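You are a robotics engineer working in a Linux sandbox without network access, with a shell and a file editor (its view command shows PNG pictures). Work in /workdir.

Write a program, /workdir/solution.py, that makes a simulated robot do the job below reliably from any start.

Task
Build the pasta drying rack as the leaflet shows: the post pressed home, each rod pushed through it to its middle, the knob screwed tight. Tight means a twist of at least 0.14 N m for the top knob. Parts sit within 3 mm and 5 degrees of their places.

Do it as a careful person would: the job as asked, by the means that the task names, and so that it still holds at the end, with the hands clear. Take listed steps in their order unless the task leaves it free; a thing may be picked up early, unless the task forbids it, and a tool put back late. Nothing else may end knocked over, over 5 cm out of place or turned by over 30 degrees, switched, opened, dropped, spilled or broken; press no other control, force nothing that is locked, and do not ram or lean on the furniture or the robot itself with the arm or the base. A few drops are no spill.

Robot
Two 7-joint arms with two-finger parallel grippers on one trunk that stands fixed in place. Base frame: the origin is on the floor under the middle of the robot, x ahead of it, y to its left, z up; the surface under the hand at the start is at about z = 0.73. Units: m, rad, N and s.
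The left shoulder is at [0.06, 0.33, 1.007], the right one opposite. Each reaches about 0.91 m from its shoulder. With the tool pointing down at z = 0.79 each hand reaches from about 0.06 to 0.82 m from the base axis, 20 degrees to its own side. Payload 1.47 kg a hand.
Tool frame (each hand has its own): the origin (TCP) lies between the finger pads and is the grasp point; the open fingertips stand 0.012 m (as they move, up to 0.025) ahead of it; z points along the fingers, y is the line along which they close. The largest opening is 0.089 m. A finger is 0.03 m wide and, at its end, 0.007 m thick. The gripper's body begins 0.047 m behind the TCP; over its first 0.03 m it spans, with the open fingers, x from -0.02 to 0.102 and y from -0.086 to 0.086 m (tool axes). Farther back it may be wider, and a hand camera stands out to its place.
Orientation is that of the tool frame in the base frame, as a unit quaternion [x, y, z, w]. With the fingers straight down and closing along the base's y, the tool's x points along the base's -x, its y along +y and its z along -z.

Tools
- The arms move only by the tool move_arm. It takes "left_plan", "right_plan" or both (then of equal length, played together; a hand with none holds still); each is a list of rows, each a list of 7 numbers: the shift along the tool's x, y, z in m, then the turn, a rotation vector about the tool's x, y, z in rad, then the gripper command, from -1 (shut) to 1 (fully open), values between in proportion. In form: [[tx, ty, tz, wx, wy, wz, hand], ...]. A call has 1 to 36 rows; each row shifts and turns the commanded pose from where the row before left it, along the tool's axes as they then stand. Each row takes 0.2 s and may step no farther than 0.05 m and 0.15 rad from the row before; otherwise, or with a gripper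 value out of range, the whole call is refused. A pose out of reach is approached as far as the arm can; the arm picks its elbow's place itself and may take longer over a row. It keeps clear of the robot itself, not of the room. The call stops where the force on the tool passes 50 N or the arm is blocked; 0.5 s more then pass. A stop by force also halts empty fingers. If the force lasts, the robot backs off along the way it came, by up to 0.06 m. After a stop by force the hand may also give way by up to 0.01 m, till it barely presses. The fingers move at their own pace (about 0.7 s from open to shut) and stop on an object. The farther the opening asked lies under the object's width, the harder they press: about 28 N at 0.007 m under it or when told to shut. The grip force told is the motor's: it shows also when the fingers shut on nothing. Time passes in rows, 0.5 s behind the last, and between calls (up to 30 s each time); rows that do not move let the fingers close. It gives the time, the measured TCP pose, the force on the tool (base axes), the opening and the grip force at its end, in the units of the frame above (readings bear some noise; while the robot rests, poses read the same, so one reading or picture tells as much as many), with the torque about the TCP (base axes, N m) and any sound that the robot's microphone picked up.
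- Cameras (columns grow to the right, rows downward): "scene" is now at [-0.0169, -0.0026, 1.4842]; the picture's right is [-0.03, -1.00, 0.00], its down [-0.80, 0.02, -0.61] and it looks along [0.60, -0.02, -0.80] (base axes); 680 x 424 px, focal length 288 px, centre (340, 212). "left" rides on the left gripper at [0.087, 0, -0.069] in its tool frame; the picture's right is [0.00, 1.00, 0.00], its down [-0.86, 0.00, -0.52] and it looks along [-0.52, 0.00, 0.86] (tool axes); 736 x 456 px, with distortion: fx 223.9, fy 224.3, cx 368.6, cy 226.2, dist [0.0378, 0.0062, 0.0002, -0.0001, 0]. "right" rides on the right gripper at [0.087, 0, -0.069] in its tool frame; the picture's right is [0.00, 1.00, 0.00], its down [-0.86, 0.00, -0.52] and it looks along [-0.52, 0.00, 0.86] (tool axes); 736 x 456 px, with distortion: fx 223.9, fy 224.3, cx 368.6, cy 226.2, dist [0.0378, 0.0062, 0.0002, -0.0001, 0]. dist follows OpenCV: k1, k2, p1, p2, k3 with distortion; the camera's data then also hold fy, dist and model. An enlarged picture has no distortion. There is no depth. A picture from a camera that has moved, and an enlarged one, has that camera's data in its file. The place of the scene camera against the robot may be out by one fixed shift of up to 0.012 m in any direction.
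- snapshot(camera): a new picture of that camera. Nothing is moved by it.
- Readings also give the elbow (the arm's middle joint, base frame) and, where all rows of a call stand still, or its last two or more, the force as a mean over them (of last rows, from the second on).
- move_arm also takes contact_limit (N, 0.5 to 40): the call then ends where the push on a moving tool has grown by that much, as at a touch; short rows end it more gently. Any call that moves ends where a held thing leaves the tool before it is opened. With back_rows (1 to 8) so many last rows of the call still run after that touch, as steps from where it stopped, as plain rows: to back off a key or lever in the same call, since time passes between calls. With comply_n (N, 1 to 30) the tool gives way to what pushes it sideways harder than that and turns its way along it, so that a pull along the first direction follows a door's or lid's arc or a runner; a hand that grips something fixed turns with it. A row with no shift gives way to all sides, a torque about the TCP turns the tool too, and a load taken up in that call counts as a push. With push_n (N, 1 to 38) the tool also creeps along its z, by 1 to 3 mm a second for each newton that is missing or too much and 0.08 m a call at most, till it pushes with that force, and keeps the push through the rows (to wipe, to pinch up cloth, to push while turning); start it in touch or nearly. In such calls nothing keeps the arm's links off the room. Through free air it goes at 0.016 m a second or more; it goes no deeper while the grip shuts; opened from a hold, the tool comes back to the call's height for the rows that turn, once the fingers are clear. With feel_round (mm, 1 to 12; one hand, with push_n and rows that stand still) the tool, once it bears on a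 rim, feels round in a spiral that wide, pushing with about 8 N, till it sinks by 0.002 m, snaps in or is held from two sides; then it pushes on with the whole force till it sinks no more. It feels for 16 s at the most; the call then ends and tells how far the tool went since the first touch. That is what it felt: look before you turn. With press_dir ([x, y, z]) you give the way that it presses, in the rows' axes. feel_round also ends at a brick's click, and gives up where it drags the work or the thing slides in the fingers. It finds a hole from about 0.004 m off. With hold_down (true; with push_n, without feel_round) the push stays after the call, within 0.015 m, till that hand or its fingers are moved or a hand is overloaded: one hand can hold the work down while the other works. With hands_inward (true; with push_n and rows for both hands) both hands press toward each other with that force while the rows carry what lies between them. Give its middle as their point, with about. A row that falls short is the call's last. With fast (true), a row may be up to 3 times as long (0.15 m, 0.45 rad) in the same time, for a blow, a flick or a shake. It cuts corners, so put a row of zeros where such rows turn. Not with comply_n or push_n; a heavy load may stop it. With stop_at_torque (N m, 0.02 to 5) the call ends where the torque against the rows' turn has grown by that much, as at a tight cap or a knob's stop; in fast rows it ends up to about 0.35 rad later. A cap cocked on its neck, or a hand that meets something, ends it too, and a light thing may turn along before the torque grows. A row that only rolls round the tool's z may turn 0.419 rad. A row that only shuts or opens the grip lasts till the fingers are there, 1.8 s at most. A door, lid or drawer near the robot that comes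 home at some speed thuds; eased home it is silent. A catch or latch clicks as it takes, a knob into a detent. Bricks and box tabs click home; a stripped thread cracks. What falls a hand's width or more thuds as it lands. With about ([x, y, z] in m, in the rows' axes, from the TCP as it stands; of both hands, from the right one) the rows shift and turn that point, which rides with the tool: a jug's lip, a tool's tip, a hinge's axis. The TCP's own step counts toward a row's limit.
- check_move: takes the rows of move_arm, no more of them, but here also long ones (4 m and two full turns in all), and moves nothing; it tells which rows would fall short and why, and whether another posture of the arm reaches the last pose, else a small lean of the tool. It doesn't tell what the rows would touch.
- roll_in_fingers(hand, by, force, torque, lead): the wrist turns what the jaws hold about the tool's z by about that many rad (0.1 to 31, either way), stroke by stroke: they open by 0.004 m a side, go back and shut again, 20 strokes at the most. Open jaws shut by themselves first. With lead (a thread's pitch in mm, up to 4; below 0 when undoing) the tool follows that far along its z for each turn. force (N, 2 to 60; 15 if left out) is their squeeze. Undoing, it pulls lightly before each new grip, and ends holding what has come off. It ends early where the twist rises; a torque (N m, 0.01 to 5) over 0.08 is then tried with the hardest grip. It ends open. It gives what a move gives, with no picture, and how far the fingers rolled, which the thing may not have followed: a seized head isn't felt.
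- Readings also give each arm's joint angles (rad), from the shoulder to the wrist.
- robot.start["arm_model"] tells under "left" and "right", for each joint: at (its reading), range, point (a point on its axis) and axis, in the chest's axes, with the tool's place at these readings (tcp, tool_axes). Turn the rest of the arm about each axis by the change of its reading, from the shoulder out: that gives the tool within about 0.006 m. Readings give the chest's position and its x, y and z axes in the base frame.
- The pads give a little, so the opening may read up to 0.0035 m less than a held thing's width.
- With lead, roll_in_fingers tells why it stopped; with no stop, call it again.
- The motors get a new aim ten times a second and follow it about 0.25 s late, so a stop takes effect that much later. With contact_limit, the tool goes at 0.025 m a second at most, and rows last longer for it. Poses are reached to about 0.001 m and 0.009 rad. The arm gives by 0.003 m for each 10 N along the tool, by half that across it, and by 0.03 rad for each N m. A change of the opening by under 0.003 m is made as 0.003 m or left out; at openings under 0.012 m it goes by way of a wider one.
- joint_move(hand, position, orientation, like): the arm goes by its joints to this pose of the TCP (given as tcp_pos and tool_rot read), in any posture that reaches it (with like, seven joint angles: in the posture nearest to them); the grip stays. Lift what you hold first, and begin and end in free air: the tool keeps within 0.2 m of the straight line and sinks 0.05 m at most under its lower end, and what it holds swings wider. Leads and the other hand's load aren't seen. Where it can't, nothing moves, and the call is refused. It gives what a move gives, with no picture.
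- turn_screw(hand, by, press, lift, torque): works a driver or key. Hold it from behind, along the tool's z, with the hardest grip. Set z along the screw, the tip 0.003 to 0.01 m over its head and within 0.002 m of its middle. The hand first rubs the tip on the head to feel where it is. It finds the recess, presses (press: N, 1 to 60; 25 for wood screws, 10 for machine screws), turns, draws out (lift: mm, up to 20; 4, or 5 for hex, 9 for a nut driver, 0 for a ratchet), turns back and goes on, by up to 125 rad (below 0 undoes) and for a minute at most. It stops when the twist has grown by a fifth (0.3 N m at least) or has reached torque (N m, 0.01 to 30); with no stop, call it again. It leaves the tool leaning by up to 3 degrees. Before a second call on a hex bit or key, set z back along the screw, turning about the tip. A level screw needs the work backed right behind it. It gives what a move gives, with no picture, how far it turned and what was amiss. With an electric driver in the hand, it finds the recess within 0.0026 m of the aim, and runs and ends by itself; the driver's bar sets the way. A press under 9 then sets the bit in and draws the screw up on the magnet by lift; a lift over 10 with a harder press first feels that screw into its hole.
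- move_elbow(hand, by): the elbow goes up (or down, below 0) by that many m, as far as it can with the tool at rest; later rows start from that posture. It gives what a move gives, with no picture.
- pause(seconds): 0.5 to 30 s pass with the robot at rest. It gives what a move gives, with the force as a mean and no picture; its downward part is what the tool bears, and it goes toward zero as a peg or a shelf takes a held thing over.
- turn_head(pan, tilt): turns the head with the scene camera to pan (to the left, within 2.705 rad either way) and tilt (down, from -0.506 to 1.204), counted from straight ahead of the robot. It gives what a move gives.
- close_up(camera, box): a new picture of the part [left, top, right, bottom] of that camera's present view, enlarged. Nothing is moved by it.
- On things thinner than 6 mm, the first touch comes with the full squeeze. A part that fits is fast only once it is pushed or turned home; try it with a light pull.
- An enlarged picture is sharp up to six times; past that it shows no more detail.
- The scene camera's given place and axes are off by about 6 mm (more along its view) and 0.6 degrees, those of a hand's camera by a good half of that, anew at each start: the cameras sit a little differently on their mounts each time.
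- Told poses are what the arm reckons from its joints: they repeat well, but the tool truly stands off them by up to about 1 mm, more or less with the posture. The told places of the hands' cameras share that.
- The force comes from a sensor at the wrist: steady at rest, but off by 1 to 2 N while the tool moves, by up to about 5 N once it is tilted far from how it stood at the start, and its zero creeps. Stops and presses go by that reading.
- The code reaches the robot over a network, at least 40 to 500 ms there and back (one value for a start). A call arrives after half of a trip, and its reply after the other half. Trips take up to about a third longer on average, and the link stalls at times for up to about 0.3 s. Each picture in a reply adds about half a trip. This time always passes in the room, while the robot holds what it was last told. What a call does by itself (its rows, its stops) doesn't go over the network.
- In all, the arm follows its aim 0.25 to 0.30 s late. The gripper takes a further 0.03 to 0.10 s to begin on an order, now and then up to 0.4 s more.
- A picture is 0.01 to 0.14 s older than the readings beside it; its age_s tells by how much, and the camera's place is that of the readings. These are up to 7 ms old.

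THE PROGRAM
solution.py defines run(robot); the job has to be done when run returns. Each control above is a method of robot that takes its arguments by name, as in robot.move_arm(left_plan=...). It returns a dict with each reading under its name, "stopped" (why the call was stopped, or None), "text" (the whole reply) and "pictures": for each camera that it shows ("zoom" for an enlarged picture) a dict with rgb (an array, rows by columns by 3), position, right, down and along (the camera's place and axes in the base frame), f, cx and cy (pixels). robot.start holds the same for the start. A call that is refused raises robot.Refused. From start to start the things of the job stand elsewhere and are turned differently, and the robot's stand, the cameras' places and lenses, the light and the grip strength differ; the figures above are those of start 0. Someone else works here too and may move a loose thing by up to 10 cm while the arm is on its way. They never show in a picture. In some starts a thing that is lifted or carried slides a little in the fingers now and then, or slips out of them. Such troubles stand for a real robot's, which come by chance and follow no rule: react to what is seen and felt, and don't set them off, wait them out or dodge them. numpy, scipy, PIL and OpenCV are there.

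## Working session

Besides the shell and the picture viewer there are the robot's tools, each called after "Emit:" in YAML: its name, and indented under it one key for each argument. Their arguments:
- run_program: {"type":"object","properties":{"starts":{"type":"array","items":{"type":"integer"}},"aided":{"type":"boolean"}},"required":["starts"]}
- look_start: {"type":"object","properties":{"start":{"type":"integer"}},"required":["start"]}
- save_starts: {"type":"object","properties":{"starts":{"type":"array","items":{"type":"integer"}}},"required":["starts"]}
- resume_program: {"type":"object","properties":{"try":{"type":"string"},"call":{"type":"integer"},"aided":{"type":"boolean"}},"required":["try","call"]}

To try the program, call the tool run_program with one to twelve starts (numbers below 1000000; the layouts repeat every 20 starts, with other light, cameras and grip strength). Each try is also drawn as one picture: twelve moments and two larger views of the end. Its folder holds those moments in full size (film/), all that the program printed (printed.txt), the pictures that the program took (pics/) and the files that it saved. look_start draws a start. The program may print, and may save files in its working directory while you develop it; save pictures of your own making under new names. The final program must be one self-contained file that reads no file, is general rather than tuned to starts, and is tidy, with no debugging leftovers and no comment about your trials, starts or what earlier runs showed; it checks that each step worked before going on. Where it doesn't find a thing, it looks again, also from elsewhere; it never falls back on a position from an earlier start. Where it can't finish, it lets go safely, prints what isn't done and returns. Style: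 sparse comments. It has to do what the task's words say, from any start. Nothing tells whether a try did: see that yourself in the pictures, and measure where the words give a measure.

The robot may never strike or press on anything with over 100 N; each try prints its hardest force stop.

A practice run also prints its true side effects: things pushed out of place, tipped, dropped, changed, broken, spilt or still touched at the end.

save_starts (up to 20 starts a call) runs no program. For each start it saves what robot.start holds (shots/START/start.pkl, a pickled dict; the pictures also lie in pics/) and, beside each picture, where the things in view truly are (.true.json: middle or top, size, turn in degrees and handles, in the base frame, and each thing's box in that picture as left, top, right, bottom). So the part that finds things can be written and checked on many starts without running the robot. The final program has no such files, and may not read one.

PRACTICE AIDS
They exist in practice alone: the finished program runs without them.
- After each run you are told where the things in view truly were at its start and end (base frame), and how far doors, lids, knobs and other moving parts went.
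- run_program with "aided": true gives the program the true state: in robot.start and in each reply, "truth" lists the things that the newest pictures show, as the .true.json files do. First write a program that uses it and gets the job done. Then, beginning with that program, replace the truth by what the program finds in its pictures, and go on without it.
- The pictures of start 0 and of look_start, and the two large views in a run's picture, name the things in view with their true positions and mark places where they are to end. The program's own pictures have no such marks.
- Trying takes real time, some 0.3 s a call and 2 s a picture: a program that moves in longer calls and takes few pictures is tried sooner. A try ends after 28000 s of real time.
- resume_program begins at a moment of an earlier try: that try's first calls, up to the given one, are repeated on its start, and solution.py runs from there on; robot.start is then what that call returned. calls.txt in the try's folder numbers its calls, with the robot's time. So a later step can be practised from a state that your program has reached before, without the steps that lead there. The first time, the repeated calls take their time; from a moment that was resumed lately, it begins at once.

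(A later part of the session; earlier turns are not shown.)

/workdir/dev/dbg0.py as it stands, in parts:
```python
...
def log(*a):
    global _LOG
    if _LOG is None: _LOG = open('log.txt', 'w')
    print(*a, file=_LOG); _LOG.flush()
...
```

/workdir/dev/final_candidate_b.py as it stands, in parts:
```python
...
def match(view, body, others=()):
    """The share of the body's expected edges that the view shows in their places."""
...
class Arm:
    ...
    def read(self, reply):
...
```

Emit:
run_program:
  starts: [152,153,154,156,157,158,159,160,164,165,166,167]
  aided: true

```text
start 152: the program ran to its end; ended at 1630 s after 851 calls; force stops 0; side effects: none; picture: runs/037_start152/film.png
truly, at the start (base frame, m): lower rack foot middle [0.64, -0.055, 0.745], turned -92.0 degrees; notched cross foot middle [0.679, -0.447, 0.753], turned 70.0 degrees; drying rod middle [0.59, 0.364, 0.754], turned 0.0 degrees; drying rod middle [0.59, 0.334, 0.754], turned 0.0 degrees; drying rod middle [0.59, 0.304, 0.754], turned 0.0 degrees; drying rod middle [0.59, 0.274, 0.754], turned 0.0 degrees; drying rod middle [0.59, 0.244, 0.754], turned 0.0 degrees; drying rod middle [0.59, 0.214, 0.754], turned 0.0 degrees; drying rod middle [0.59, 0.186, 0.754], turned 0.0 degrees; drying rod middle [0.59, 0.154, 0.754], turned 0.0 degrees; drying rod middle [0.59, 0.124, 0.754], turned 0.0 degrees; drilled post middle [0.597, -0.318, 0.762], turned -89.0 degrees; top knob middle [0.475, -0.377, 0.753], turned -41.0 degrees; post board middle [0.595, -0.356, 0.744], turned -89.0 degrees; rod board middle [0.59, 0.245, 0.741], turned -90.0 degrees
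truly, at the end (base frame, m): lower rack foot middle [0.555, -0.066, 0.745], turned -167.0 degrees; notched cross foot middle [0.555, -0.066, 0.745], turned 14.0 degrees; drying rod middle [0.555, -0.066, 1.018], turned 73.0 degrees; drying rod middle [0.555, -0.066, 0.999], turned 53.0 degrees; drying rod middle [0.555, -0.067, 0.979], turned 33.0 degrees; drying rod middle [0.555, -0.067, 0.96], turned 13.0 degrees; drying rod middle [0.554, -0.066, 0.94], turned -7.0 degrees; drying rod middle [0.554, -0.066, 0.921], turned -27.0 degrees; drying rod middle [0.555, -0.067, 0.901], turned -47.0 degrees; drying rod middle [0.555, -0.066, 0.882], turned -67.0 degrees; drying rod middle [0.555, -0.067, 1.038], turned 95.0 degrees; drilled post middle [0.555, -0.066, 0.903], turned -167.0 degrees; top knob middle [0.555, -0.066, 1.076], turned -71.0 degrees; post board middle [0.594, -0.357, 0.744], turned -89.0 degrees; rod board middle [0.59, 0.243, 0.741], turned -90.0 degrees
harness: nearest rod last
harness: shifts [2, 4]
the rack is built

start 153: the program ran to its end; ended at 1544 s after 815 calls; force stops 0; side effects: none; picture: runs/037_start153/film.png
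truly, at the start (base frame, m): lower rack foot middle [0.693, -0.042, 0.745], turned -89.0 degrees; notched cross foot middle [0.708, -0.476, 0.751], turned -73.0 degrees; drying rod middle [0.64, 0.364, 0.754], turned 0.0 degrees; drying rod middle [0.64, 0.334, 0.754], turned 0.0 degrees; drying rod middle [0.64, 0.304, 0.754], turned 0.0 degrees; drying rod middle [0.64, 0.274, 0.754], turned 0.0 degrees; drying rod middle [0.64, 0.244, 0.754], turned 0.0 degrees; drying rod middle [0.64, 0.214, 0.754], turned 0.0 degrees; drying rod middle [0.64, 0.186, 0.754], turned 0.0 degrees; drying rod middle [0.64, 0.154, 0.754], turned 0.0 degrees; drying rod middle [0.64, 0.124, 0.754], turned 0.0 degrees; drilled post middle [0.647, -0.315, 0.762], turned -91.0 degrees; top knob middle [0.492, -0.441, 0.753], turned 142.0 degrees; post board middle [0.643, -0.353, 0.744], turned -91.0 degrees; rod board middle [0.64, 0.245, 0.741], turned -90.0 degrees
truly, at the end (base frame, m): lower rack foot middle [0.615, -0.073, 0.745], turned -171.0 degrees; notched cross foot middle [0.615, -0.073, 0.745], turned -171.0 degrees; drying rod middle [0.615, -0.074, 1.038], turned 91.0 degrees; drying rod middle [0.615, -0.074, 1.018], turned 69.0 degrees; drying rod middle [0.615, -0.074, 0.999], turned 50.0 degrees; drying rod middle [0.615, -0.073, 0.979], turned 30.0 degrees; drying rod middle [0.614, -0.074, 0.96], turned 10.0 degrees; drying rod middle [0.615, -0.073, 0.94], turned -10.0 degrees; drying rod middle [0.615, -0.073, 0.921], turned -30.0 degrees; drying rod middle [0.615, -0.073, 0.882], turned -70.0 degrees; drying rod middle [0.615, -0.073, 0.901], turned 130.0 degrees; drilled post middle [0.615, -0.073, 0.903], turned -171.0 degrees; top knob middle [0.615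, -0.073, 1.076], turned 114.0 degrees; post board middle [0.643, -0.353, 0.744], turned -91.0 degrees; rod board middle [0.64, 0.244, 0.741], turned -90.0 degrees
harness: nearest rod passed over once
harness: shifts [1, 3]
the rack is built

start 154: the program ran to its end; ended at 1481 s after 859 calls; force stops 0; side effects: none; picture: runs/037_start154/film.png
truly, at the start (base frame, m): lower rack foot middle [0.566, -0.053, 0.745], turned -173.0 degrees; notched cross foot middle [0.647, -0.483, 0.75], turned 104.0 degrees; drying rod middle [0.54, 0.364, 0.754], turned 0.0 degrees; drying rod middle [0.54, 0.334, 0.754], turned 0.0 degrees; drying rod middle [0.54, 0.304, 0.754], turned 0.0 degrees; drying rod middle [0.54, 0.274, 0.754], turned 0.0 degrees; drying rod middle [0.54, 0.244, 0.754], turned 0.0 degrees; drying rod middle [0.54, 0.214, 0.754], turned 0.0 degrees; drying rod middle [0.54, 0.186, 0.754], turned 0.0 degrees; drying rod middle [0.54, 0.154, 0.754], turned 0.0 degrees; drying rod middle [0.54, 0.124, 0.754], turned 0.0 degrees; drilled post middle [0.558, -0.307, 0.762], turned -90.0 degrees; top knob middle [0.485, -0.48, 0.745], turned 71.0 degrees; rod board middle [0.54, 0.245, 0.741], turned -90.0 degrees; post board middle [0.555, -0.345, 0.744], turned -90.0 degrees
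truly, at the end (base frame, m): lower rack foot middle [0.497, -0.053, 0.745], turned 13.0 degrees; notched cross foot middle [0.497, -0.053, 0.745], turned 14.0 degrees; drying rod middle [0.497, -0.053, 1.038], turned 95.0 degrees; drying rod middle [0.497, -0.053, 1.018], turned 73.0 degrees; drying rod middle [0.496, -0.054, 0.999], turned 53.0 degrees; drying rod middle [0.496, -0.053, 0.96], turned 14.0 degrees; drying rod middle [0.497, -0.053, 0.94], turned -7.0 degrees; drying rod middle [0.497, -0.052, 0.921], turned -26.0 degrees; drying rod middle [0.497, -0.052, 0.901], turned -46.0 degrees; drying rod middle [0.497, -0.053, 0.882], turned -67.0 degrees; drying rod middle [0.497, -0.053, 0.979], turned -146.0 degrees; drilled post middle [0.497, -0.053, 0.903], turned -167.0 degrees; top knob middle [0.497, -0.053, 1.076], turned 56.0 degrees; post board middle [0.555, -0.345, 0.744], turned -90.0 degrees; rod board middle [0.54, 0.244, 0.741], turned -90.0 degrees
harness: nearest rod last
harness: shifts [0, 3]
rod 5: the left hand fell short by 0.089 m (stopped in row 13 (left hand): the held thing left the tool; the commanded pose is now the measured one)
the rack is built

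start 156: the program ran to its end; ended at 1547 s after 840 calls; force stops 0; side effects: none; picture: runs/037_start156/film.png
truly, at the start (base frame, m): lower rack foot middle [0.667, -0.165, 0.745], turned -95.0 degrees; notched cross foot middle [0.584, -0.5, 0.753], turned 107.0 degrees; drying rod middle [0.64, 0.264, 0.754], turned 0.0 degrees; drying rod middle [0.64, 0.234, 0.754], turned 0.0 degrees; drying rod middle [0.64, 0.204, 0.754], turned 0.0 degrees; drying rod middle [0.64, 0.174, 0.754], turned 0.0 degrees; drying rod middle [0.64, 0.144, 0.754], turned 0.0 degrees; drying rod middle [0.64, 0.114, 0.754], turned 0.0 degrees; drying rod middle [0.64, 0.086, 0.754], turned 0.0 degrees; drying rod middle [0.64, 0.054, 0.754], turned 0.0 degrees; drying rod middle [0.64, 0.024, 0.754], turned 0.0 degrees; drilled post middle [0.658, -0.407, 0.762], turned -90.0 degrees; top knob middle [0.488, -0.353, 0.753], turned -12.0 degrees; rod board middle [0.64, 0.145, 0.741], turned -90.0 degrees; post board middle [0.655, -0.445, 0.744], turned -90.0 degrees
truly, at the end (base frame, m): lower rack foot middle [0.6, -0.164, 0.745], turned -167.0 degrees; notched cross foot middle [0.6, -0.164, 0.745], turned 14.0 degrees; drying rod middle [0.6, -0.166, 1.018], turned 74.0 degrees; drying rod middle [0.599, -0.165, 0.999], turned 54.0 degrees; drying rod middle [0.599, -0.164, 0.979], turned 34.0 degrees; drying rod middle [0.599, -0.164, 0.96], turned 14.0 degrees; drying rod middle [0.599, -0.164, 0.94], turned -6.0 degrees; drying rod middle [0.6, -0.163, 0.921], turned -26.0 degrees; drying rod middle [0.6, -0.163, 0.901], turned -46.0 degrees; drying rod middle [0.601, -0.164, 0.882], turned -66.0 degrees; drying rod middle [0.601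, -0.165, 1.038], turned -86.0 degrees; drilled post middle [0.6, -0.164, 0.903], turned -167.0 degrees; top knob middle [0.6, -0.164, 1.076], turned -47.0 degrees; post board middle [0.654, -0.446, 0.744], turned -90.0 degrees
harness: nearest rod last
harness: shifts [0, 5]
lay the lower foot: the right hand fell short by 0.107 m (stopped in row 8 (right hand): the held thing left the tool; the commanded pose is now the measured one)
the rack is built

start 157: the program ran to its end; ended at 1761 s after 950 calls; force stops 0; side effects: none; picture: runs/037_start157/film.png
truly, at the start (base frame, m): lower rack foot middle [0.56, -0.045, 0.745], turned -101.0 degrees; notched cross foot middle [0.595, -0.4, 0.753], turned -90.0 degrees; drying rod middle [0.54, 0.364, 0.754], turned 0.0 degrees; drying rod middle [0.54, 0.334, 0.754], turned 0.0 degrees; drying rod middle [0.54, 0.304, 0.754], turned 0.0 degrees; drying rod middle [0.54, 0.274, 0.754], turned 0.0 degrees; drying rod middle [0.54, 0.244, 0.754], turned 0.0 degrees; drying rod middle [0.54, 0.214, 0.754], turned 0.0 degrees; drying rod middle [0.54, 0.186, 0.754], turned 0.0 degrees; drying rod middle [0.54, 0.154, 0.754], turned 0.0 degrees; drying rod middle [0.54, 0.124, 0.754], turned 0.0 degrees; drilled post middle [0.558, -0.307, 0.762], turned -90.0 degrees; top knob middle [0.488, -0.483, 0.745], turned 154.0 degrees; rod board middle [0.54, 0.245, 0.741], turned -90.0 degrees; post board middle [0.555, -0.345, 0.744], turned -90.0 degrees; pasta rack leaflet middle [0.87, -0.065, 0.863], turned -90.0 degrees
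truly, at the end (base frame, m): lower rack foot middle [0.497, -0.088, 0.745], turned -163.0 degrees; notched cross foot middle [0.497, -0.088, 0.745], turned -162.0 degrees; drying rod middle [0.497, -0.088, 1.018], turned 77.0 degrees; drying rod middle [0.497, -0.088, 0.999], turned 58.0 degrees; drying rod middle [0.497, -0.088, 0.979], turned 38.0 degrees; drying rod middle [0.497, -0.088, 0.96], turned 18.0 degrees; drying rod middle [0.497, -0.088, 0.94], turned -2.0 degrees; drying rod middle [0.497, -0.088, 0.921], turned -22.0 degrees; drying rod middle [0.497, -0.088, 0.901], turned -42.0 degrees; drying rod middle [0.497, -0.088, 0.882], turned -62.0 degrees; drying rod middle [0.497, -0.088, 1.038], turned 96.0 degrees; drilled post middle [0.497, -0.088, 0.903], turned -163.0 degrees; top knob middle [0.497, -0.088, 1.076], turned 167.0 degrees; post board middle [0.555, -0.345, 0.744], turned -90.0 degrees; rod board middle [0.54, 0.244, 0.741], turned -90.0 degrees
harness: nearest rod last
harness: shifts [2, 6]
lay the lower foot: the right hand fell short by 0.070 m (stopped in row 11 (right hand): the held thing left the tool; the commanded pose is now the measured one)
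the rack is built

start 158: the program ran to its end; ended at 1558 s after 861 calls; force stops 0; side effects: none; picture: runs/037_start158/film.png
truly, at the start (base frame, m): lower rack foot middle [0.573, -0.083, 0.745], turned -89.0 degrees; notched cross foot middle [0.484, -0.529, 0.745], turned 86.0 degrees; drying rod middle [0.54, 0.314, 0.754], turned 0.0 degrees; drying rod middle [0.54, 0.284, 0.754], turned 0.0 degrees; drying rod middle [0.54, 0.254, 0.754], turned 0.0 degrees; drying rod middle [0.54, 0.224, 0.754], turned 0.0 degrees; drying rod middle [0.54, 0.194, 0.754], turned 0.0 degrees; drying rod middle [0.54, 0.164, 0.754], turned 0.0 degrees; drying rod middle [0.54, 0.136, 0.754], turned 0.0 degrees; drying rod middle [0.54, 0.104, 0.754], turned 0.0 degrees; drying rod middle [0.54, 0.074, 0.754], turned 0.0 degrees; drilled post middle [0.558, -0.357, 0.762], turned -90.0 degrees; top knob middle [0.432, -0.417, 0.753], turned 143.0 degrees; rod board middle [0.54, 0.195, 0.741], turned -90.0 degrees; post board middle [0.555, -0.395, 0.744], turned -90.0 degrees
truly, at the end (base frame, m): lower rack foot middle [0.491, -0.106, 0.745], turned -168.0 degrees; notched cross foot middle [0.491, -0.106, 0.745], turned 12.0 degrees; drying rod middle [0.491, -0.106, 1.018], turned 72.0 degrees; drying rod middle [0.49, -0.106, 0.999], turned 51.0 degrees; drying rod middle [0.491, -0.106, 0.979], turned 32.0 degrees; drying rod middle [0.49, -0.106, 0.96], turned 12.0 degrees; drying rod middle [0.49, -0.106, 0.94], turned -9.0 degrees; drying rod middle [0.49, -0.106, 0.921], turned -29.0 degrees; drying rod middle [0.491, -0.106, 0.901], turned -48.0 degrees; drying rod middle [0.49, -0.105, 0.882], turned -68.0 degrees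; drying rod middle [0.491, -0.106, 1.038], turned 94.0 degrees; drilled post middle [0.491, -0.106, 0.903], turned -168.0 degrees; top knob middle [0.491, -0.106, 1.076], turned 119.0 degrees; post board middle [0.553, -0.397, 0.744], turned -89.0 degrees; rod board middle [0.54, 0.195, 0.741], turned -90.0 degrees
harness: nearest rod last
harness: shifts [1, 4]
the rack is built

start 159: the program ran to its end; ended at 1645 s after 893 calls; force stops 0; side effects: none; picture: runs/037_start159/film.png
truly, at the start (base frame, m): lower rack foot middle [0.616, -0.032, 0.745], turned 97.0 degrees; notched cross foot middle [0.643, -0.417, 0.751], turned -130.0 degrees; drying rod middle [0.59, 0.414, 0.754], turned 0.0 degrees; drying rod middle [0.59, 0.384, 0.754], turned 0.0 degrees; drying rod middle [0.59, 0.354, 0.754], turned 0.0 degrees; drying rod middle [0.59, 0.324, 0.754], turned 0.0 degrees; drying rod middle [0.59, 0.294, 0.754], turned 0.0 degrees; drying rod middle [0.59, 0.264, 0.754], turned 0.0 degrees; drying rod middle [0.59, 0.236, 0.754], turned 0.0 degrees; drying rod middle [0.59, 0.204, 0.754], turned 0.0 degrees; drying rod middle [0.59, 0.174, 0.754], turned 0.0 degrees; drilled post middle [0.608, -0.257, 0.762], turned -90.0 degrees; top knob middle [0.426, -0.394, 0.75], turned -135.0 degrees; rod board middle [0.59, 0.295, 0.741], turned -90.0 degrees
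truly, at the end (base frame, m): lower rack foot middle [0.562, -0.007, 0.745], turned 13.0 degrees; notched cross foot middle [0.562, -0.007, 0.745], turned -167.0 degrees; drying rod middle [0.561, -0.007, 1.018], turned 74.0 degrees; drying rod middle [0.561, -0.008, 0.999], turned 53.0 degrees; drying rod middle [0.562, -0.007, 0.979], turned 33.0 degrees; drying rod middle [0.561, -0.007, 0.96], turned 14.0 degrees; drying rod middle [0.562, -0.007, 0.94], turned -6.0 degrees; drying rod middle [0.561, -0.007, 0.921], turned -27.0 degrees; drying rod middle [0.562, -0.007, 0.901], turned -47.0 degrees; drying rod middle [0.562, -0.007, 0.882], turned -67.0 degrees; drying rod middle [0.562, -0.009, 1.038], turned -86.0 degrees; drilled post middle [0.562, -0.007, 0.903], turned -167.0 degrees; top knob middle [0.562, -0.007, 1.076], turned -175.0 degrees; rod board middle [0.59, 0.294, 0.741], turned -90.0 degrees; post board middle [0.605, -0.296, 0.744], turned -90.0 degrees
harness: nearest rod last
harness: shifts [1, 5]
lay the lower foot: the right hand fell short by 0.079 m (stopped in row 10 (right hand): the held thing left the tool; the commanded pose is now the measured one)
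lay the lower foot: the right hand fell short by 0.062 m (stopped in row 12 (right hand): the held thing left the tool; the commanded pose is now the measured one)
the rack is built

start 160: the program ran to its end; ended at 1572 s after 877 calls; force stops 0; side effects: none; picture: runs/037_start160/film.png
truly, at the start (base frame, m): lower rack foot middle [0.62, -0.104, 0.745], turned -96.0 degrees; notched cross foot middle [0.637, -0.468, 0.751], turned 111.0 degrees; drying rod middle [0.59, 0.364, 0.754], turned 0.0 degrees; drying rod middle [0.59, 0.334, 0.754], turned 0.0 degrees; drying rod middle [0.59, 0.304, 0.754], turned 0.0 degrees; drying rod middle [0.59, 0.274, 0.754], turned 0.0 degrees; drying rod middle [0.59, 0.244, 0.754], turned 0.0 degrees; drying rod middle [0.59, 0.214, 0.754], turned 0.0 degrees; drying rod middle [0.59, 0.186, 0.754], turned 0.0 degrees; drying rod middle [0.59, 0.154, 0.754], turned 0.0 degrees; drying rod middle [0.59, 0.124, 0.754], turned 0.0 degrees; drilled post middle [0.608, -0.307, 0.762], turned -90.0 degrees; top knob middle [0.426, -0.388, 0.75], turned 50.0 degrees; rod board middle [0.59, 0.245, 0.741], turned -90.0 degrees; post board middle [0.605, -0.345, 0.744], turned -90.0 degrees
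truly, at the end (base frame, m): lower rack foot middle [0.538, -0.07, 0.745], turned 14.0 degrees; notched cross foot middle [0.538, -0.07, 0.745], turned 14.0 degrees; drying rod middle [0.538, -0.07, 1.018], turned 75.0 degrees; drying rod middle [0.538, -0.071, 0.999], turned 55.0 degrees; drying rod middle [0.539, -0.07, 0.979], turned 36.0 degrees; drying rod middle [0.538, -0.07, 0.96], turned 16.0 degrees; drying rod middle [0.538, -0.07, 0.94], turned -4.0 degrees; drying rod middle [0.538, -0.07, 0.921], turned -24.0 degrees; drying rod middle [0.539, -0.07, 0.901], turned -45.0 degrees; drying rod middle [0.538, -0.07, 0.882], turned -64.0 degrees; drying rod middle [0.538, -0.07, 1.038], turned 96.0 degrees; drilled post middle [0.538, -0.07, 0.903], turned -165.0 degrees; top knob middle [0.538, -0.07, 1.076], turned 0.0 degrees; post board middle [0.605, -0.345, 0.744], turned -90.0 degrees; rod board middle [0.59, 0.244, 0.741], turned -90.0 degrees
harness: nearest rod last
harness: shifts [1, 7]
screw the knob tight: the right hand found no way
screw the knob tight: the right hand found no way
the rack is built

start 164: the program ran to its end; ended at 1612 s after 852 calls; force stops 0; side effects: none; picture: runs/037_start164/film.png
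truly, at the start (base frame, m): lower rack foot middle [0.623, -0.139, 0.745], turned -95.0 degrees; notched cross foot middle [0.702, -0.554, 0.752], turned 82.0 degrees; drying rod middle [0.59, 0.264, 0.754], turned 0.0 degrees; drying rod middle [0.59, 0.234, 0.754], turned 0.0 degrees; drying rod middle [0.59, 0.204, 0.754], turned 0.0 degrees; drying rod middle [0.59, 0.174, 0.754], turned 0.0 degrees; drying rod middle [0.59, 0.144, 0.754], turned 0.0 degrees; drying rod middle [0.59, 0.114, 0.754], turned 0.0 degrees; drying rod middle [0.59, 0.086, 0.754], turned 0.0 degrees; drying rod middle [0.59, 0.054, 0.754], turned 0.0 degrees; drying rod middle [0.59, 0.024, 0.754], turned 0.0 degrees; drilled post middle [0.608, -0.407, 0.762], turned -90.0 degrees; top knob middle [0.433, -0.576, 0.745], turned -77.0 degrees; rod board middle [0.59, 0.145, 0.741], turned -90.0 degrees; post board middle [0.605, -0.445, 0.744], turned -90.0 degrees
truly, at the end (base frame, m): lower rack foot middle [0.568, -0.161, 0.745], turned 12.0 degrees; notched cross foot middle [0.568, -0.161, 0.745], turned 12.0 degrees; drying rod middle [0.568, -0.162, 1.038], turned 94.0 degrees; drying rod middle [0.568, -0.161, 1.018], turned 72.0 degrees; drying rod middle [0.567, -0.161, 0.999], turned 53.0 degrees; drying rod middle [0.568, -0.161, 0.979], turned 33.0 degrees; drying rod middle [0.567, -0.161, 0.96], turned 13.0 degrees; drying rod middle [0.567, -0.16, 0.94], turned -7.0 degrees; drying rod middle [0.567, -0.16, 0.921], turned -27.0 degrees; drying rod middle [0.568, -0.16, 0.882], turned -67.0 degrees; drying rod middle [0.567, -0.16, 0.901], turned -47.0 degrees; drilled post middle [0.568, -0.161, 0.903], turned -168.0 degrees; top knob middle [0.568, -0.161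, 1.076], turned -80.0 degrees; post board middle [0.604, -0.446, 0.744], turned -90.0 degrees
harness: nearest rod passed over once
harness: shifts [2, 6]
fit the cross foot: the right hand fell short by 0.315 m (stopped in row 7 (right hand): the held thing left the tool; the commanded pose is now the measured one)
the rack is built

start 165: the program ran to its end; ended at 1483 s after 846 calls; force stops 0; side effects: none; picture: runs/037_start165/film.png
truly, at the start (base frame, m): lower rack foot middle [0.624, -0.129, 0.745], turned -85.0 degrees; notched cross foot middle [0.654, -0.535, 0.75], turned 76.0 degrees; drying rod middle [0.59, 0.314, 0.754], turned 0.0 degrees; drying rod middle [0.59, 0.284, 0.754], turned 0.0 degrees; drying rod middle [0.59, 0.254, 0.754], turned 0.0 degrees; drying rod middle [0.59, 0.224, 0.754], turned 0.0 degrees; drying rod middle [0.59, 0.194, 0.754], turned 0.0 degrees; drying rod middle [0.59, 0.164, 0.754], turned 0.0 degrees; drying rod middle [0.59, 0.136, 0.754], turned 0.0 degrees; drying rod middle [0.59, 0.104, 0.754], turned 0.0 degrees; drying rod middle [0.59, 0.074, 0.754], turned 0.0 degrees; drilled post middle [0.592, -0.363, 0.762], turned -89.0 degrees; top knob middle [0.529, -0.421, 0.753], turned -45.0 degrees; rod board middle [0.59, 0.195, 0.741], turned -90.0 degrees; post board middle [0.59, -0.401, 0.744], turned -89.0 degrees
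truly, at the end (base frame, m): lower rack foot middle [0.515, -0.118, 0.745], turned 15.0 degrees; notched cross foot middle [0.515, -0.118, 0.745], turned -164.0 degrees; drying rod middle [0.515, -0.117, 1.018], turned -103.0 degrees; drying rod middle [0.514, -0.119, 0.999], turned -124.0 degrees; drying rod middle [0.516, -0.118, 0.979], turned -143.0 degrees; drying rod middle [0.515, -0.118, 0.96], turned -164.0 degrees; drying rod middle [0.514, -0.118, 0.94], turned 176.0 degrees; drying rod middle [0.516, -0.119, 0.921], turned 156.0 degrees; drying rod middle [0.515, -0.118, 0.901], turned 137.0 degrees; drying rod middle [0.516, -0.12, 0.882], turned 116.0 degrees; drying rod middle [0.515, -0.117, 1.038], turned -83.0 degrees; drilled post middle [0.515, -0.118, 0.903], turned 15.0 degrees; top knob middle [0.515, -0.118, 1.076], turned -71.0 degrees; post board middle [0.59, -0.401, 0.744], turned -89.0 degrees
harness: nearest rod last
harness: shifts [1, 6]
the rack is built

start 166: the program ran to its end; ended at 1587 s after 828 calls; force stops 0; side effects: none; picture: runs/037_start166/film.png
truly, at the start (base frame, m): lower rack foot middle [0.569, 0.055, 0.745], turned -95.0 degrees; notched cross foot middle [0.469, -0.363, 0.75], turned -90.0 degrees; drying rod middle [0.54, 0.464, 0.754], turned 0.0 degrees; drying rod middle [0.54, 0.434, 0.754], turned 0.0 degrees; drying rod middle [0.54, 0.404, 0.754], turned 0.0 degrees; drying rod middle [0.54, 0.374, 0.754], turned 0.0 degrees; drying rod middle [0.54, 0.344, 0.754], turned 0.0 degrees; drying rod middle [0.54, 0.314, 0.754], turned 0.0 degrees; drying rod middle [0.54, 0.286, 0.754], turned 0.0 degrees; drying rod middle [0.54, 0.254, 0.754], turned 0.0 degrees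; drying rod middle [0.54, 0.224, 0.754], turned 0.0 degrees; drilled post middle [0.558, -0.207, 0.762], turned -90.0 degrees; top knob middle [0.581, -0.265, 0.753], turned -2.0 degrees; rod board middle [0.54, 0.345, 0.741], turned -90.0 degrees; post board middle [0.555, -0.245, 0.744], turned -90.0 degrees; pasta rack leaflet middle [0.87, 0.035, 0.863], turned -90.0 degrees
truly, at the end (base frame, m): lower rack foot middle [0.523, 0.022, 0.745], turned 12.0 degrees; notched cross foot middle [0.523, 0.022, 0.745], turned -168.0 degrees; drying rod middle [0.523, 0.023, 1.038], turned 93.0 degrees; drying rod middle [0.523, 0.021, 1.018], turned 73.0 degrees; drying rod middle [0.523, 0.022, 0.999], turned 51.0 degrees; drying rod middle [0.522, 0.021, 0.979], turned 31.0 degrees; drying rod middle [0.523, 0.022, 0.96], turned 11.0 degrees; drying rod middle [0.522, 0.022, 0.94], turned -9.0 degrees; drying rod middle [0.523, 0.022, 0.921], turned -28.0 degrees; drying rod middle [0.523, 0.021, 0.901], turned -48.0 degrees; drying rod middle [0.523, 0.021, 0.882], turned -67.0 degrees; drilled post middle [0.523, 0.022, 0.903], turned -168.0 degrees; top knob middle [0.523, 0.022, 1.076], turned -46.0 degrees; rod board middle [0.54, 0.344, 0.741], turned -90.0 degrees; post board middle [0.555, -0.247, 0.744], turned -90.0 degrees
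harness: nearest rod last
harness: shifts [1, 6]
the rack is built

start 167: the program ran to its end; ended at 1521 s after 859 calls; force stops 0; side effects: none; picture: runs/037_start167/film.png
truly, at the start (base frame, m): lower rack foot middle [0.52, -0.096, 0.745], turned -89.0 degrees; notched cross foot middle [0.516, -0.421, 0.753], turned -90.0 degrees; drying rod middle [0.49, 0.364, 0.754], turned 0.0 degrees; drying rod middle [0.49, 0.334, 0.754], turned 0.0 degrees; drying rod middle [0.49, 0.304, 0.754], turned 0.0 degrees; drying rod middle [0.49, 0.274, 0.754], turned 0.0 degrees; drying rod middle [0.49, 0.244, 0.754], turned 0.0 degrees; drying rod middle [0.49, 0.214, 0.754], turned 0.0 degrees; drying rod middle [0.49, 0.186, 0.754], turned 0.0 degrees; drying rod middle [0.49, 0.154, 0.754], turned 0.0 degrees; drying rod middle [0.49, 0.124, 0.754], turned 0.0 degrees; drilled post middle [0.479, -0.328, 0.762], turned -90.0 degrees; top knob middle [0.349, -0.452, 0.753], turned -105.0 degrees; rod board middle [0.49, 0.245, 0.741], turned -90.0 degrees; post board middle [0.476, -0.366, 0.744], turned -90.0 degrees
truly, at the end (base frame, m): lower rack foot middle [0.45, -0.092, 0.745], turned -164.0 degrees; notched cross foot middle [0.45, -0.092, 0.745], turned -164.0 degrees; drying rod middle [0.451, -0.092, 1.018], turned 78.0 degrees; drying rod middle [0.45, -0.093, 0.999], turned 57.0 degrees; drying rod middle [0.451, -0.092, 0.979], turned 38.0 degrees; drying rod middle [0.45, -0.093, 0.96], turned 18.0 degrees; drying rod middle [0.449, -0.092, 0.94], turned -3.0 degrees; drying rod middle [0.449, -0.092, 0.921], turned -23.0 degrees; drying rod middle [0.45, -0.092, 0.901], turned -43.0 degrees; drying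 rod middle [0.45, -0.092, 0.882], turned -62.0 degrees; drying rod middle [0.45, -0.092, 1.038], turned 95.0 degrees; drilled post middle [0.45, -0.092, 0.903], turned -164.0 degrees; top knob middle [0.45, -0.092, 1.076], turned -117.0 degrees; post board middle [0.476, -0.366, 0.744], turned -90.0 degrees; rod board middle [0.49, 0.244, 0.741], turned -90.0 degrees
harness: nearest rod last
harness: shifts [1, 4]
the rack is built
```

```bash
cd /workdir; for d in runs/037_*; do echo "== $d: y of picks: $(grep '^  take True' $d/log.txt | sed 's/.*\[//; s/\]//' | awk 'NR>0{ if ($2>-50 && $3>760 && $3<780) printf "%d ", $2}')"; awk '/== step 12/{f=1} /== step 13/{f=0} f && /take /' $d/log.txt | sed 's/  */ /g'; grep "all rods" $d/log.txt | sed 's/  */ /g' | cut -c1-62; done
```

```text
== runs/037_start152: y of picks: 153 185 213 243 273 303 332 362 126 
 take True [593.89 126.61 773.06 167.76 -1.72 -16.71]
 d072 take [[0.96], [0.94]]
 all rods [ 0.5 1. -4.7 0.1 -3.9 0.3 -0.3 0.5 -0.5] [0.83 0.91
 all rods [-0.5 -0.2 -1.1 -1.2 -0.9 -0.6 -0.4 0.6 -0.1] [0.8 0
== runs/037_start153: y of picks: 152 122 184 212 242 272 302 332 362 
 take True [643.65 362.36 769.53 179.09 0.23 -17.92]
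 d068 take [[0.96], [0.96]]
 all rods [-0.7 5. -0.6 5.4 -1.1 0.1 -0.1 0.2 -0.1] [0.86 0.92
 all rods [-0.2 0.5 -0.6 0.7 -1.3 -0.2 -0.5 -0.1 -0.6] [0.88 0
== runs/037_start154: y of picks: 153 185 214 243 273 142 125 303 333 362 
 take True [ 543.3 362.73 770.46 -179.09 0.17 18. ]
 d075 take [[0.95], [0.96]]
 all rods [ 5. -1.3 -0.5 -3.9 -1.5 -1.1 -1.2 -0.6 -0.2] [0.9 0
 all rods [-0. -1.3 -0.5 0.6 -1.5 -1.1 -2. -0.4 -0.4] [0.88 0.
== runs/037_start156: y of picks: 54 86 114 144 174 204 234 264 24 
 take True [531.71 24.07 771.74 0.15 154.11 -0.03]
 d071 take [[0.96], [0.96]]
 all rods [-3. -0.8 -0.8 -1. -1.1 -4.1 -1.1 -0.6 -0.2] [0.86 0
 all rods [ 0.2 -0.9 -1.2 -1.5 -1.9 -1.6 -1.7 -2. -0.8] [0.9 0
== runs/037_start157: y of picks: 153 186 213 243 273 304 333 363 123 
 take True [ 543.68 123.36 770.34 -179.09 0.02 18.09]
 d075 take [[0.96], [0.96]]
 all rods [ 0.9 0.1 4.3 0.3 0.3 -0.2 3.9 -0.6 -0.5] [0.91 0.91
 all rods [-0.1 -0.9 -0.3 -0.7 -0.6 -0.4 0.4 -0.1 -2.5] [0.92 
== runs/037_start158: y of picks: -39 103 136 164 194 224 253 283 314 77 
 take False [633.17 73.68 769.85 179.07 0.14 -18.15]
 d069 bad_take [[0.96], [0.96]]
 take True [543.47 77.31 772.5 167.74 -1.55 -16.87]
 d070 take [[0.96], [0.93]]
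 all rods [-0.5 -3.7 0.1 -0. -3.6 0.3 -0.7 -0.3 -0.4] [0.86 0.
 all rods [-0.9 -0.3 -1. -1.3 -1. -0.2 -0.2 0. 0.1] [0.88 0.93
== runs/037_start159: y of picks: 203 235 263 293 323 353 383 412 172 
 take True [481.88 172.97 771.84 -0.26 154.18 0.06]
 d076 take [[0.96], [0.96]]
 all rods [ 0.4 -4. -0.3 0.6 -0.4 -5. -0.2 -0. -1. ] [0.89 0.9
 all rods [-0. -0.2 -1. -0.2 -0.9 0.2 -0.5 -0.2 -1.4] [0.9 0.9
== runs/037_start160: y of picks: 153 185 213 243 273 303 333 363 123 
 take True [ 638.97 123.36 770.27 -179.13 0.02 17.64]
 d069 take [[0.96], [0.96]]
 all rods [-1.1 -3.3 -0.8 -0.5 -0.6 0. -0.8 -4.6 0.2] [0.89 0.
 all rods [-1.2 0.3 -1. -0.6 -0.6 0.2 -0.6 0.1 0.6] [0.88 0.91
== runs/037_start164: y of picks: 54 24 86 115 144 174 204 234 264 
 take True [ 592.55 264.37 769.81 -179.09 0.02 18.11]
 d070 take [[0.96], [0.94]]
 all rods [ 0.5 -0.2 -4.5 -0.2 -0.6 -0.5 -3.3 -0.2 -1.4] [0.89
 all rods [-0.8 -1.4 -1.1 -1.1 -1.2 -0.4 -0.8 0.1 -1.2] [0.92 
== runs/037_start165: y of picks: 102 134 162 192 222 252 282 312 76 
 take True [593.63 76.15 772.68 167.77 -1.89 -16.7 ]
 d068 take [[0.96], [0.96]]
 all rods [-2. 5.9 -1.7 -2.3 -1.1 -1.8 -4.8 -0.7 -0.3] [0.88 0
 all rods [-1.3 0.1 -0.5 -0.9 -0.1 -1. -0.8 -0.9 1.3] [0.87 0.
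== runs/037_start166: y of picks: 223 253 286 313 343 373 403 433 463 
 take True [542.43 463.61 771.17 179.1 0.32 -17.77]
 d068 take [[0.96], [0.96]]
 all rods [-0.2 4.5 -0.5 -0.9 -0.1 -1.3 2.9 -0.3 1.5] [0.86 0.
 all rods [-0. -0.3 -0.5 -1. -0.1 -0.8 -0.6 0.1 1.5] [0.87 0.9
== runs/037_start167: y of picks: 153 185 213 243 273 303 333 363 123 
 take True [ 537.89 123.37 770.15 -179.06 0.01 18.33]
 d067 take [[0.96], [0.93]]
 all rods [-0.5 -3.2 -0.7 -0.5 3.3 0.7 -1.1 -5.1 -0.2] [0.89 0
 all rods [-1.1 -1. -1.7 -1.7 -1.2 0.3 -0.6 0.7 0.3] [0.9 0.88
```

```bash
cd /workdir; awk '/== step 15/{f=1} /== step 16/{f=0} f' runs/037_start160/log.txt | grep -v '^#[0-9]* pic\|^  d[0-9]\|pause\|route \|recognise' | sed 's/array(//g; s/, /,/g; s/  */ /g; s/ F=[^ ]* T=[^ ]*//; s/(1 is at the shoulder)//' | cut -c1-170 | head -75
```

```text
== step 15 screw the knob tight after call 733 cpu 81 wall 2046
#739 check ok 1
#740 t=1211.3 R n=6 p=[0.3927,-0.3906,0.8707] op=0.0491/0.0 q=[1.0,-0.5,-1.1,2.5,-0.5,1.0,0.3] ey=-0.46 
#741 t=1212.5 R n=2 p=[0.3965,-0.3904,0.8713] op=0.0491/0.0 q=[1.0,-0.5,-1.1,2.5,-0.5,1.0,0.3] ey=-0.46 
 examine knob ([ 432.3 ,-388.76, 736.99, -0.04, -24.83, -0. ]),[ 0.426 ,-0.3888, 0.7506]))
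#744 check ok 2
#745 t=1215.2 R n=5 p=[0.3927,-0.3881,0.8281] op=0.0491/0.1 q=[0.6,-0.5,-1.1,2.9,-1.2,0.2,0.6] ey=-0.43 
#747 t=1219.0 R n=4 contact_limit=6 p=[0.4219,-0.3878,0.7642] op=0.0491/0.1 q=[0.2,0.2,-0.6,2.9,-0.8,-0.4,0.4] ey=-0.34 
#748 t=1220.3 R n=1 p=[0.4217,-0.3876,0.7642] op=0.0325/27.5 q=[0.2,0.2,-0.6,2.9,-0.8,-0.4,0.4] ey=-0.34 
 take True [ 421.52 -388.71 764.76 175.76 -0.14 38.8 ]
 held [ -1.81 1.3 28.96 179.61 0.05 -0.64]
#749 check ok 3
#750 t=1223.4 R n=7 p=[0.4527,-0.3058,0.8093] op=0.0325/27.4 q=[1.3,0.4,-1.5,2.6,-1.7,-0.5,1.7] ey=-0.23 
#751 check right hand would fall short: row 4,5,6 (row 4: joint 6,7 at its end ; short by 0.015 m and 0.052 rad; another posture of the arm reaches the last pose) 6
#752 check right hand would fall short: row 4,5,6,7 (row 4: joint 6,7 at its end ; short by 0.029 m and 0.087 rad; another posture of the arm reaches the last pose) 7
#753 check ok 4
#754 t=1226.8 R n=11 p=[0.3911,-0.4497,1.0493] op=0.0325/28.2 q=[0.8,0.6,-1.7,1.7,-2.6,-1.5,2.2] ey=-0.25 
#755 joint_move REFUSED it found no way there; nothing moved
#756 check right hand would fall short: row 3,4,5 (row 3: joint 6,7 at its end ; short by 0.124 m and 0.175 rad; another posture of the arm reaches the last pose) 5
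#757 check right hand would fall short: row 2,3,4,5,6 (row 2: joint 5,6 at its end ; short by 0.079 m and 0.122 rad; another posture of the arm reaches the last pose) 6
#758 joint_move REFUSED it found no way there; nothing moved
#759 check right hand would fall short: row 3,4,5 (row 3: joint 6,7 at its end ; short by 0.124 m and 0.175 rad; another posture of the arm reaches the last pose) 5
#760 check right hand would fall short: row 2,3,4,5,6 (row 2: joint 5,6 at its end ; short by 0.079 m and 0.122 rad; another posture of the arm reaches the last pose) 6
 TROUBLE in travel the right hand found no way
#763 t=1232.8 R n=5 contact_limit=10 p=[0.3909,-0.4499,1.0994] op=0.0325/28.1 q=[0.8,0.6,-1.7,1.6,-2.6,-1.6,2.2] ey=-0.26 
#764 check ok 4
#765 t=1248.2 R n=13 contact_limit=10 p=[0.4224,-0.3892,0.8044] op=0.0325/27.6 q=[0.8,0.1,-1.3,2.7,-1.7,-0.3,1.3] ey=-0.34 
#766 t=1251.3 R n=13 contact_limit=4 p=[0.4215,-0.3895,0.7642] op=0.0325/27.7 q=[0.7,0.4,-1.1,2.8,-1.1,-0.6,0.8] ey=-0.28 ['stopped in row 12 (right hand): touch']
#767 t=1252.4 R n=1 p=[0.4216,-0.3895,0.7642] op=0.0405/0.1 q=[0.7,0.4,-1.1,2.8,-1.1,-0.6,0.8] ey=-0.28 
#768 t=1253.8 R n=2 p=[0.3964,-0.3897,0.8186] op=0.0405/0.1 q=[1.3,0.3,-1.9,2.8,-1.7,-0.5,1.3] ey=-0.27 
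#769 check ok 3
#770 t=1256.7 R n=10 p=[0.3908,-0.4487,1.0497] op=0.0405/0.1 q=[0.8,0.7,-1.8,1.8,-2.5,-1.5,2.1] ey=-0.24 
#771 t=1261.3 joint_move R n=0 p=[0.3896,-0.4496,1.0495] op=0.0405/0.0 q=[0.8,-0.7,-0.8,2.2,-0.5,1.5,0.2] ey=-0.48 
 find rack [ 539.31 -72.53 729.56 -0.02 0.01 -162.47]
#778 check ok 1
#779 t=1267.5 R n=6 p=[0.3963,-0.3937,0.8709] op=0.0491/0.0 q=[1.0,-0.5,-1.1,2.5,-0.5,1.0,0.3] ey=-0.46 
 examine knob ([ 432.16,-389.6 , 736.72, -0.04, -24.6 , 0. ]),[ 0.4259,-0.3896, 0.7504]))
#782 check ok 2
#783 t=1270.3 R n=5 p=[0.3923,-0.3904,0.8278] op=0.0491/0.1 q=[0.5,-0.5,-1.1,2.9,-1.2,0.2,0.6] ey=-0.43 
#785 t=1274.2 R n=4 contact_limit=6 p=[0.4216,-0.3912,0.7647] op=0.0491/0.0 q=[0.1,0.2,-0.5,2.9,-0.7,-0.4,0.3] ey=-0.35 
#786 t=1275.5 R n=1 p=[0.4214,-0.3909,0.7646] op=0.032/28.1 q=[0.1,0.2,-0.5,2.9,-0.7,-0.4,0.3] ey=-0.35 
 take True [ 421.45 -389.6 764.59 175.84 -0.14 38.4 ]
 held [ -1.89 -1.41 29.58 -179.8 -0.06 0.45]
#787 check ok 3
#788 t=1278.7 R n=7 p=[0.4529,-0.3075,0.8088] op=0.032/27.6 q=[1.3,0.5,-1.5,2.6,-1.7,-0.5,1.7] ey=-0.22 
#789 check right hand would fall short: row 4,5,6 (row 4: joint 6,7 at its end ; short by 0.016 m and 0.052 rad; another posture of the arm reaches the last pose) 6
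#790 check right hand would fall short: row 4,5,6,7 (row 4: joint 6,7 at its end ; short by 0.029 m and 0.087 rad; another posture of the arm reaches the last pose) 7
#791 check ok 4
#792 t=1282.1 R n=11 p=[0.3912,-0.45,1.0496] op=0.0325/27.7 q=[0.8,0.6,-1.7,1.8,-2.6,-1.5,2.2] ey=-0.25 
#793 joint_move REFUSED it found no way there; nothing moved
#794 check right hand would fall short: row 3,4,5 (row 3: joint 6,7 at its end ; short by 0.124 m and 0.175 rad; another posture of the arm reaches the last pose) 5
#795 check right hand would fall short: row 2,3,4,5,6 (row 2: joint 5,6 at its end ; short by 0.079 m and 0.122 rad; another posture of the arm reaches the last pose) 6
#796 joint_move REFUSED it found no way there; nothing moved
#797 check right hand would fall short: row 3,4,5 (row 3: joint 6,7 at its end ; short by 0.124 m and 0.175 rad; another posture of the arm reaches the last pose) 5
#798 check right hand would fall short: row 2,3,4,5,6 (row 2: joint 5,6 at its end ; short by 0.079 m and 0.122 rad; another posture of the arm reaches the last pose) 6
 TROUBLE in travel the right hand found no way
#801 t=1288.1 R n=5 contact_limit=10 p=[0.3905,-0.4501,1.0999] op=0.0325/28.2 q=[0.8,0.6,-1.7,1.6,-2.6,-1.6,2.2] ey=-0.26 
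#802 check ok 4
#803 t=1303.5 R n=13 contact_limit=10 p=[0.4198,-0.3893,0.8048] op=0.0325/27.7 q=[0.8,0.1,-1.3,2.7,-1.7,-0.3,1.3] ey=-0.34 
#804 t=1306.8 R n=13 contact_limit=4 p=[0.4204,-0.3894,0.7625] op=0.0325/28.0 q=[0.7,0.4,-1.1,2.8,-1.1,-0.6,0.8] ey=-0.28 ['stopped in row 13 (right hand): touch']
#805 t=1307.9 R n=1 p=[0.4204,-0.3893,0.7625] op=0.0408/0.1 q=[0.7,0.4,-1.1,2.8,-1.1,-0.6,0.8] ey=-0.28 
#806 t=1309.1 R n=2 p=[0.3954,-0.3895,0.8172] op=0.0408/0.0 q=[1.3,0.3,-1.9,2.8,-1.7,-0.5,1.3] ey=-0.28 
#807 check ok 3
#808 t=1312.0 R n=10 p=[0.3898,-0.4494,1.05] op=0.0408/0.1 q=[0.8,0.7,-1.8,1.8,-2.5,-1.5,2.1] ey=-0.24 
#809 t=1316.3 joint_move R n=0 p=[0.3898,-0.4498,1.0496] op=0.0408/0.1 q=[0.8,-0.7,-0.8,2.2,-0.5,1.5,0.2] ey=-0.48 
 find rack [ 539.24 -72.47 729.61 -0.02 0.01 -162.43]
#816 check ok 1
#817 t=1322.2 R n=6 p=[0.395,-0.3925,0.8701] op=0.0488/0.0 q=[1.0,-0.5,-1.1,2.5,-0.5,1.0,0.3] ey=-0.46 
 examine knob ([ 429.75,-389.27, 736.1 , 0.02, -21.46, 0. ]),[ 0.4243,-0.3893, 0.7501]))
#820 check ok 2
#821 t=1324.9 R n=5 p=[0.3943,-0.3895,0.8296] op=0.0488/0.0 q=[0.6,-0.5,-1.1,2.9,-1.1,0.3,0.5] ey=-0.44 
#823 t=1328.8 R n=4 contact_limit=6 p=[0.42,-0.3893,0.7642] op=0.0488/0.0 q=[2.1,-0.1,-2.3,2.9,-0.0,-0.2,-0.2] ey=-0.37 
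#824 t=1330.1 R n=1 p=[0.4198,-0.3889,0.7644] op=0.0325/27.8 q=[2.1,-0.1,-2.3,2.9,-0.0,-0.2,-0.2] ey=-0.37 
 take True [ 420.23 -389.33 764.45 -176.85 -0.1 -33.5 ]
 held [ -1.34 0.56 29.77 179.73 0.47 -0.22]
```

```bash
cd /workdir; cat > dev/t20.py <<'E'
import re,glob,numpy as np
from scipy.spatial.transform import Rotation as R
nums=lambda s: np.array(re.findall(r'-?\d+\.?\d*(?:e[-+]\d+)?',s),float)
rows=[]
for d in sorted(glob.glob('runs/02[679]_*')+glob.glob('runs/03[347]_*')):
    q=None;step=0
    try: L=open(d+'/log.txt').read().splitlines()
    except: continue
    for l in L:
        m=re.match(r'== step (\d+) (.*?) after',l)
        if m: step=m.group(2)
        m=re.search(r' ([LR]) n=.* q=\[(.*?)\]',l)
        if m: side,q=m.group(1),nums(m.group(2))
        m=re.match(r'  take True \[(.*)\]',l)
        if m:
            v=nums(m.group(1)); z=R.from_rotvec(np.radians(v[3:])).as_matrix()[:,2]; p=v[:3]/1000
            sh=np.array([0.06,0.33 if side=='L' else -0.33,1.007]); w=p-0.247*z-sh
            out=np.array([w[0],w[1],0])/np.hypot(*w[:2])
            rows.append((np.linalg.norm(w),np.degrees(np.arcsin(z@out)),q[3],q[5],d[-12:],step[:14]))
rows.sort()
for r in rows[:45]: print('%.3f lean out %5.1f q4 %.1f q6 %5.1f %s %s'%r)
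print('flipped further on:',[('%.3f'%r[0],round(r[1]),r[3],r[4],r[5]) for r in rows[45:] if r[3]<0.2], len(rows))
E
python3 dev/t20.py
```

```text
0.225 lean out  22.0 q4 2.8 q6   0.2 027_start111 screw the knob
0.225 lean out  21.9 q4 2.8 q6   0.2 034_start131 screw the knob
0.241 lean out  52.0 q4 2.8 q6  -1.3 /029_start77 screw the knob
0.244 lean out  51.6 q4 2.7 q6   0.7 /029_start73 screw the knob
0.264 lean out  24.4 q4 2.9 q6  -0.4 034_start140 screw the knob
0.265 lean out  24.0 q4 2.9 q6  -0.4 /029_start60 screw the knob
0.265 lean out  24.2 q4 2.9 q6  -0.4 037_start160 screw the knob
0.265 lean out  24.2 q4 2.9 q6  -0.4 033_start120 screw the knob
0.266 lean out  24.0 q4 2.9 q6  -0.4 037_start160 screw the knob
0.268 lean out  23.3 q4 2.8 q6  -0.4 027_start100 screw the knob
0.268 lean out  23.5 q4 2.8 q6  -0.5 033_start119 screw the knob
0.270 lean out  23.1 q4 2.8 q6  -0.4 034_start139 screw the knob
0.270 lean out  22.9 q4 2.9 q6  -0.3 /026_start59 screw the knob
0.270 lean out  22.9 q4 2.9 q6  -0.3 /029_start79 screw the knob
0.271 lean out  23.0 q4 2.9 q6  -0.3 037_start159 screw the knob
0.275 lean out  21.8 q4 2.9 q6  -0.2 033_start119 screw the knob
0.277 lean out  20.9 q4 2.9 q6  -0.2 037_start160 screw the knob
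0.280 lean out  51.8 q4 2.7 q6  -1.2 /029_start65 screw the knob
0.288 lean out  19.0 q4 2.7 q6   0.3 033_start119 screw the knob
0.290 lean out   2.9 q4 2.7 q6   0.8 /029_start78 screw the knob
0.292 lean out   0.1 q4 2.9 q6   0.4 /026_start41 screw the knob
0.293 lean out   0.1 q4 2.9 q6   0.4 033_start121 screw the knob
0.293 lean out   0.1 q4 2.9 q6   0.4 034_start141 screw the knob
0.293 lean out   0.1 q4 2.9 q6   0.4 027_start101 screw the knob
0.294 lean out  17.6 q4 2.7 q6   0.3 033_start119 screw the knob
0.296 lean out  15.4 q4 2.7 q6   0.2 034_start139 screw the knob
0.313 lean out   0.1 q4 2.8 q6   0.5 027_start107 screw the knob
0.314 lean out   0.1 q4 2.8 q6   0.5 /026_start47 screw the knob
0.314 lean out   0.1 q4 2.8 q6   0.5 037_start167 screw the knob
0.314 lean out   0.1 q4 2.8 q6   0.5 034_start127 screw the knob
0.333 lean out  14.3 q4 2.7 q6   0.1 034_start128 screw the knob
0.337 lean out   0.1 q4 2.7 q6   0.6 034_start129 screw the knob
0.338 lean out   0.0 q4 2.7 q6   0.6 027_start109 screw the knob
0.343 lean out  69.7 q4 2.4 q6  -1.2 037_start157 lay the lower 
0.343 lean out  68.6 q4 2.4 q6  -1.2 /029_start77 fit the cross 
0.346 lean out  68.8 q4 2.4 q6  -1.2 /029_start75 fit the cross 
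0.352 lean out  22.9 q4 2.6 q6  -0.2 037_start159 rod 9
0.354 lean out   0.1 q4 2.6 q6   0.5 027_start103 screw the knob
0.355 lean out   0.0 q4 2.7 q6   0.4 033_start123 screw the knob
0.355 lean out   0.0 q4 2.6 q6   0.5 /026_start43 screw the knob
0.365 lean out  14.3 q4 2.5 q6   0.2 033_start116 screw the knob
0.367 lean out  14.3 q4 2.6 q6   0.2 /029_start75 screw the knob
0.368 lean out  14.2 q4 2.6 q6   0.2 033_start115 screw the knob
0.369 lean out   8.9 q4 2.6 q6   0.2 /029_start79 fit the cross 
0.373 lean out  -2.4 q4 2.6 q6   0.6 037_start166 fit the cross 
flipped further on: [('0.558', 40, np.float64(0.1), '/029_start72', 'screw the knob')] 920
```

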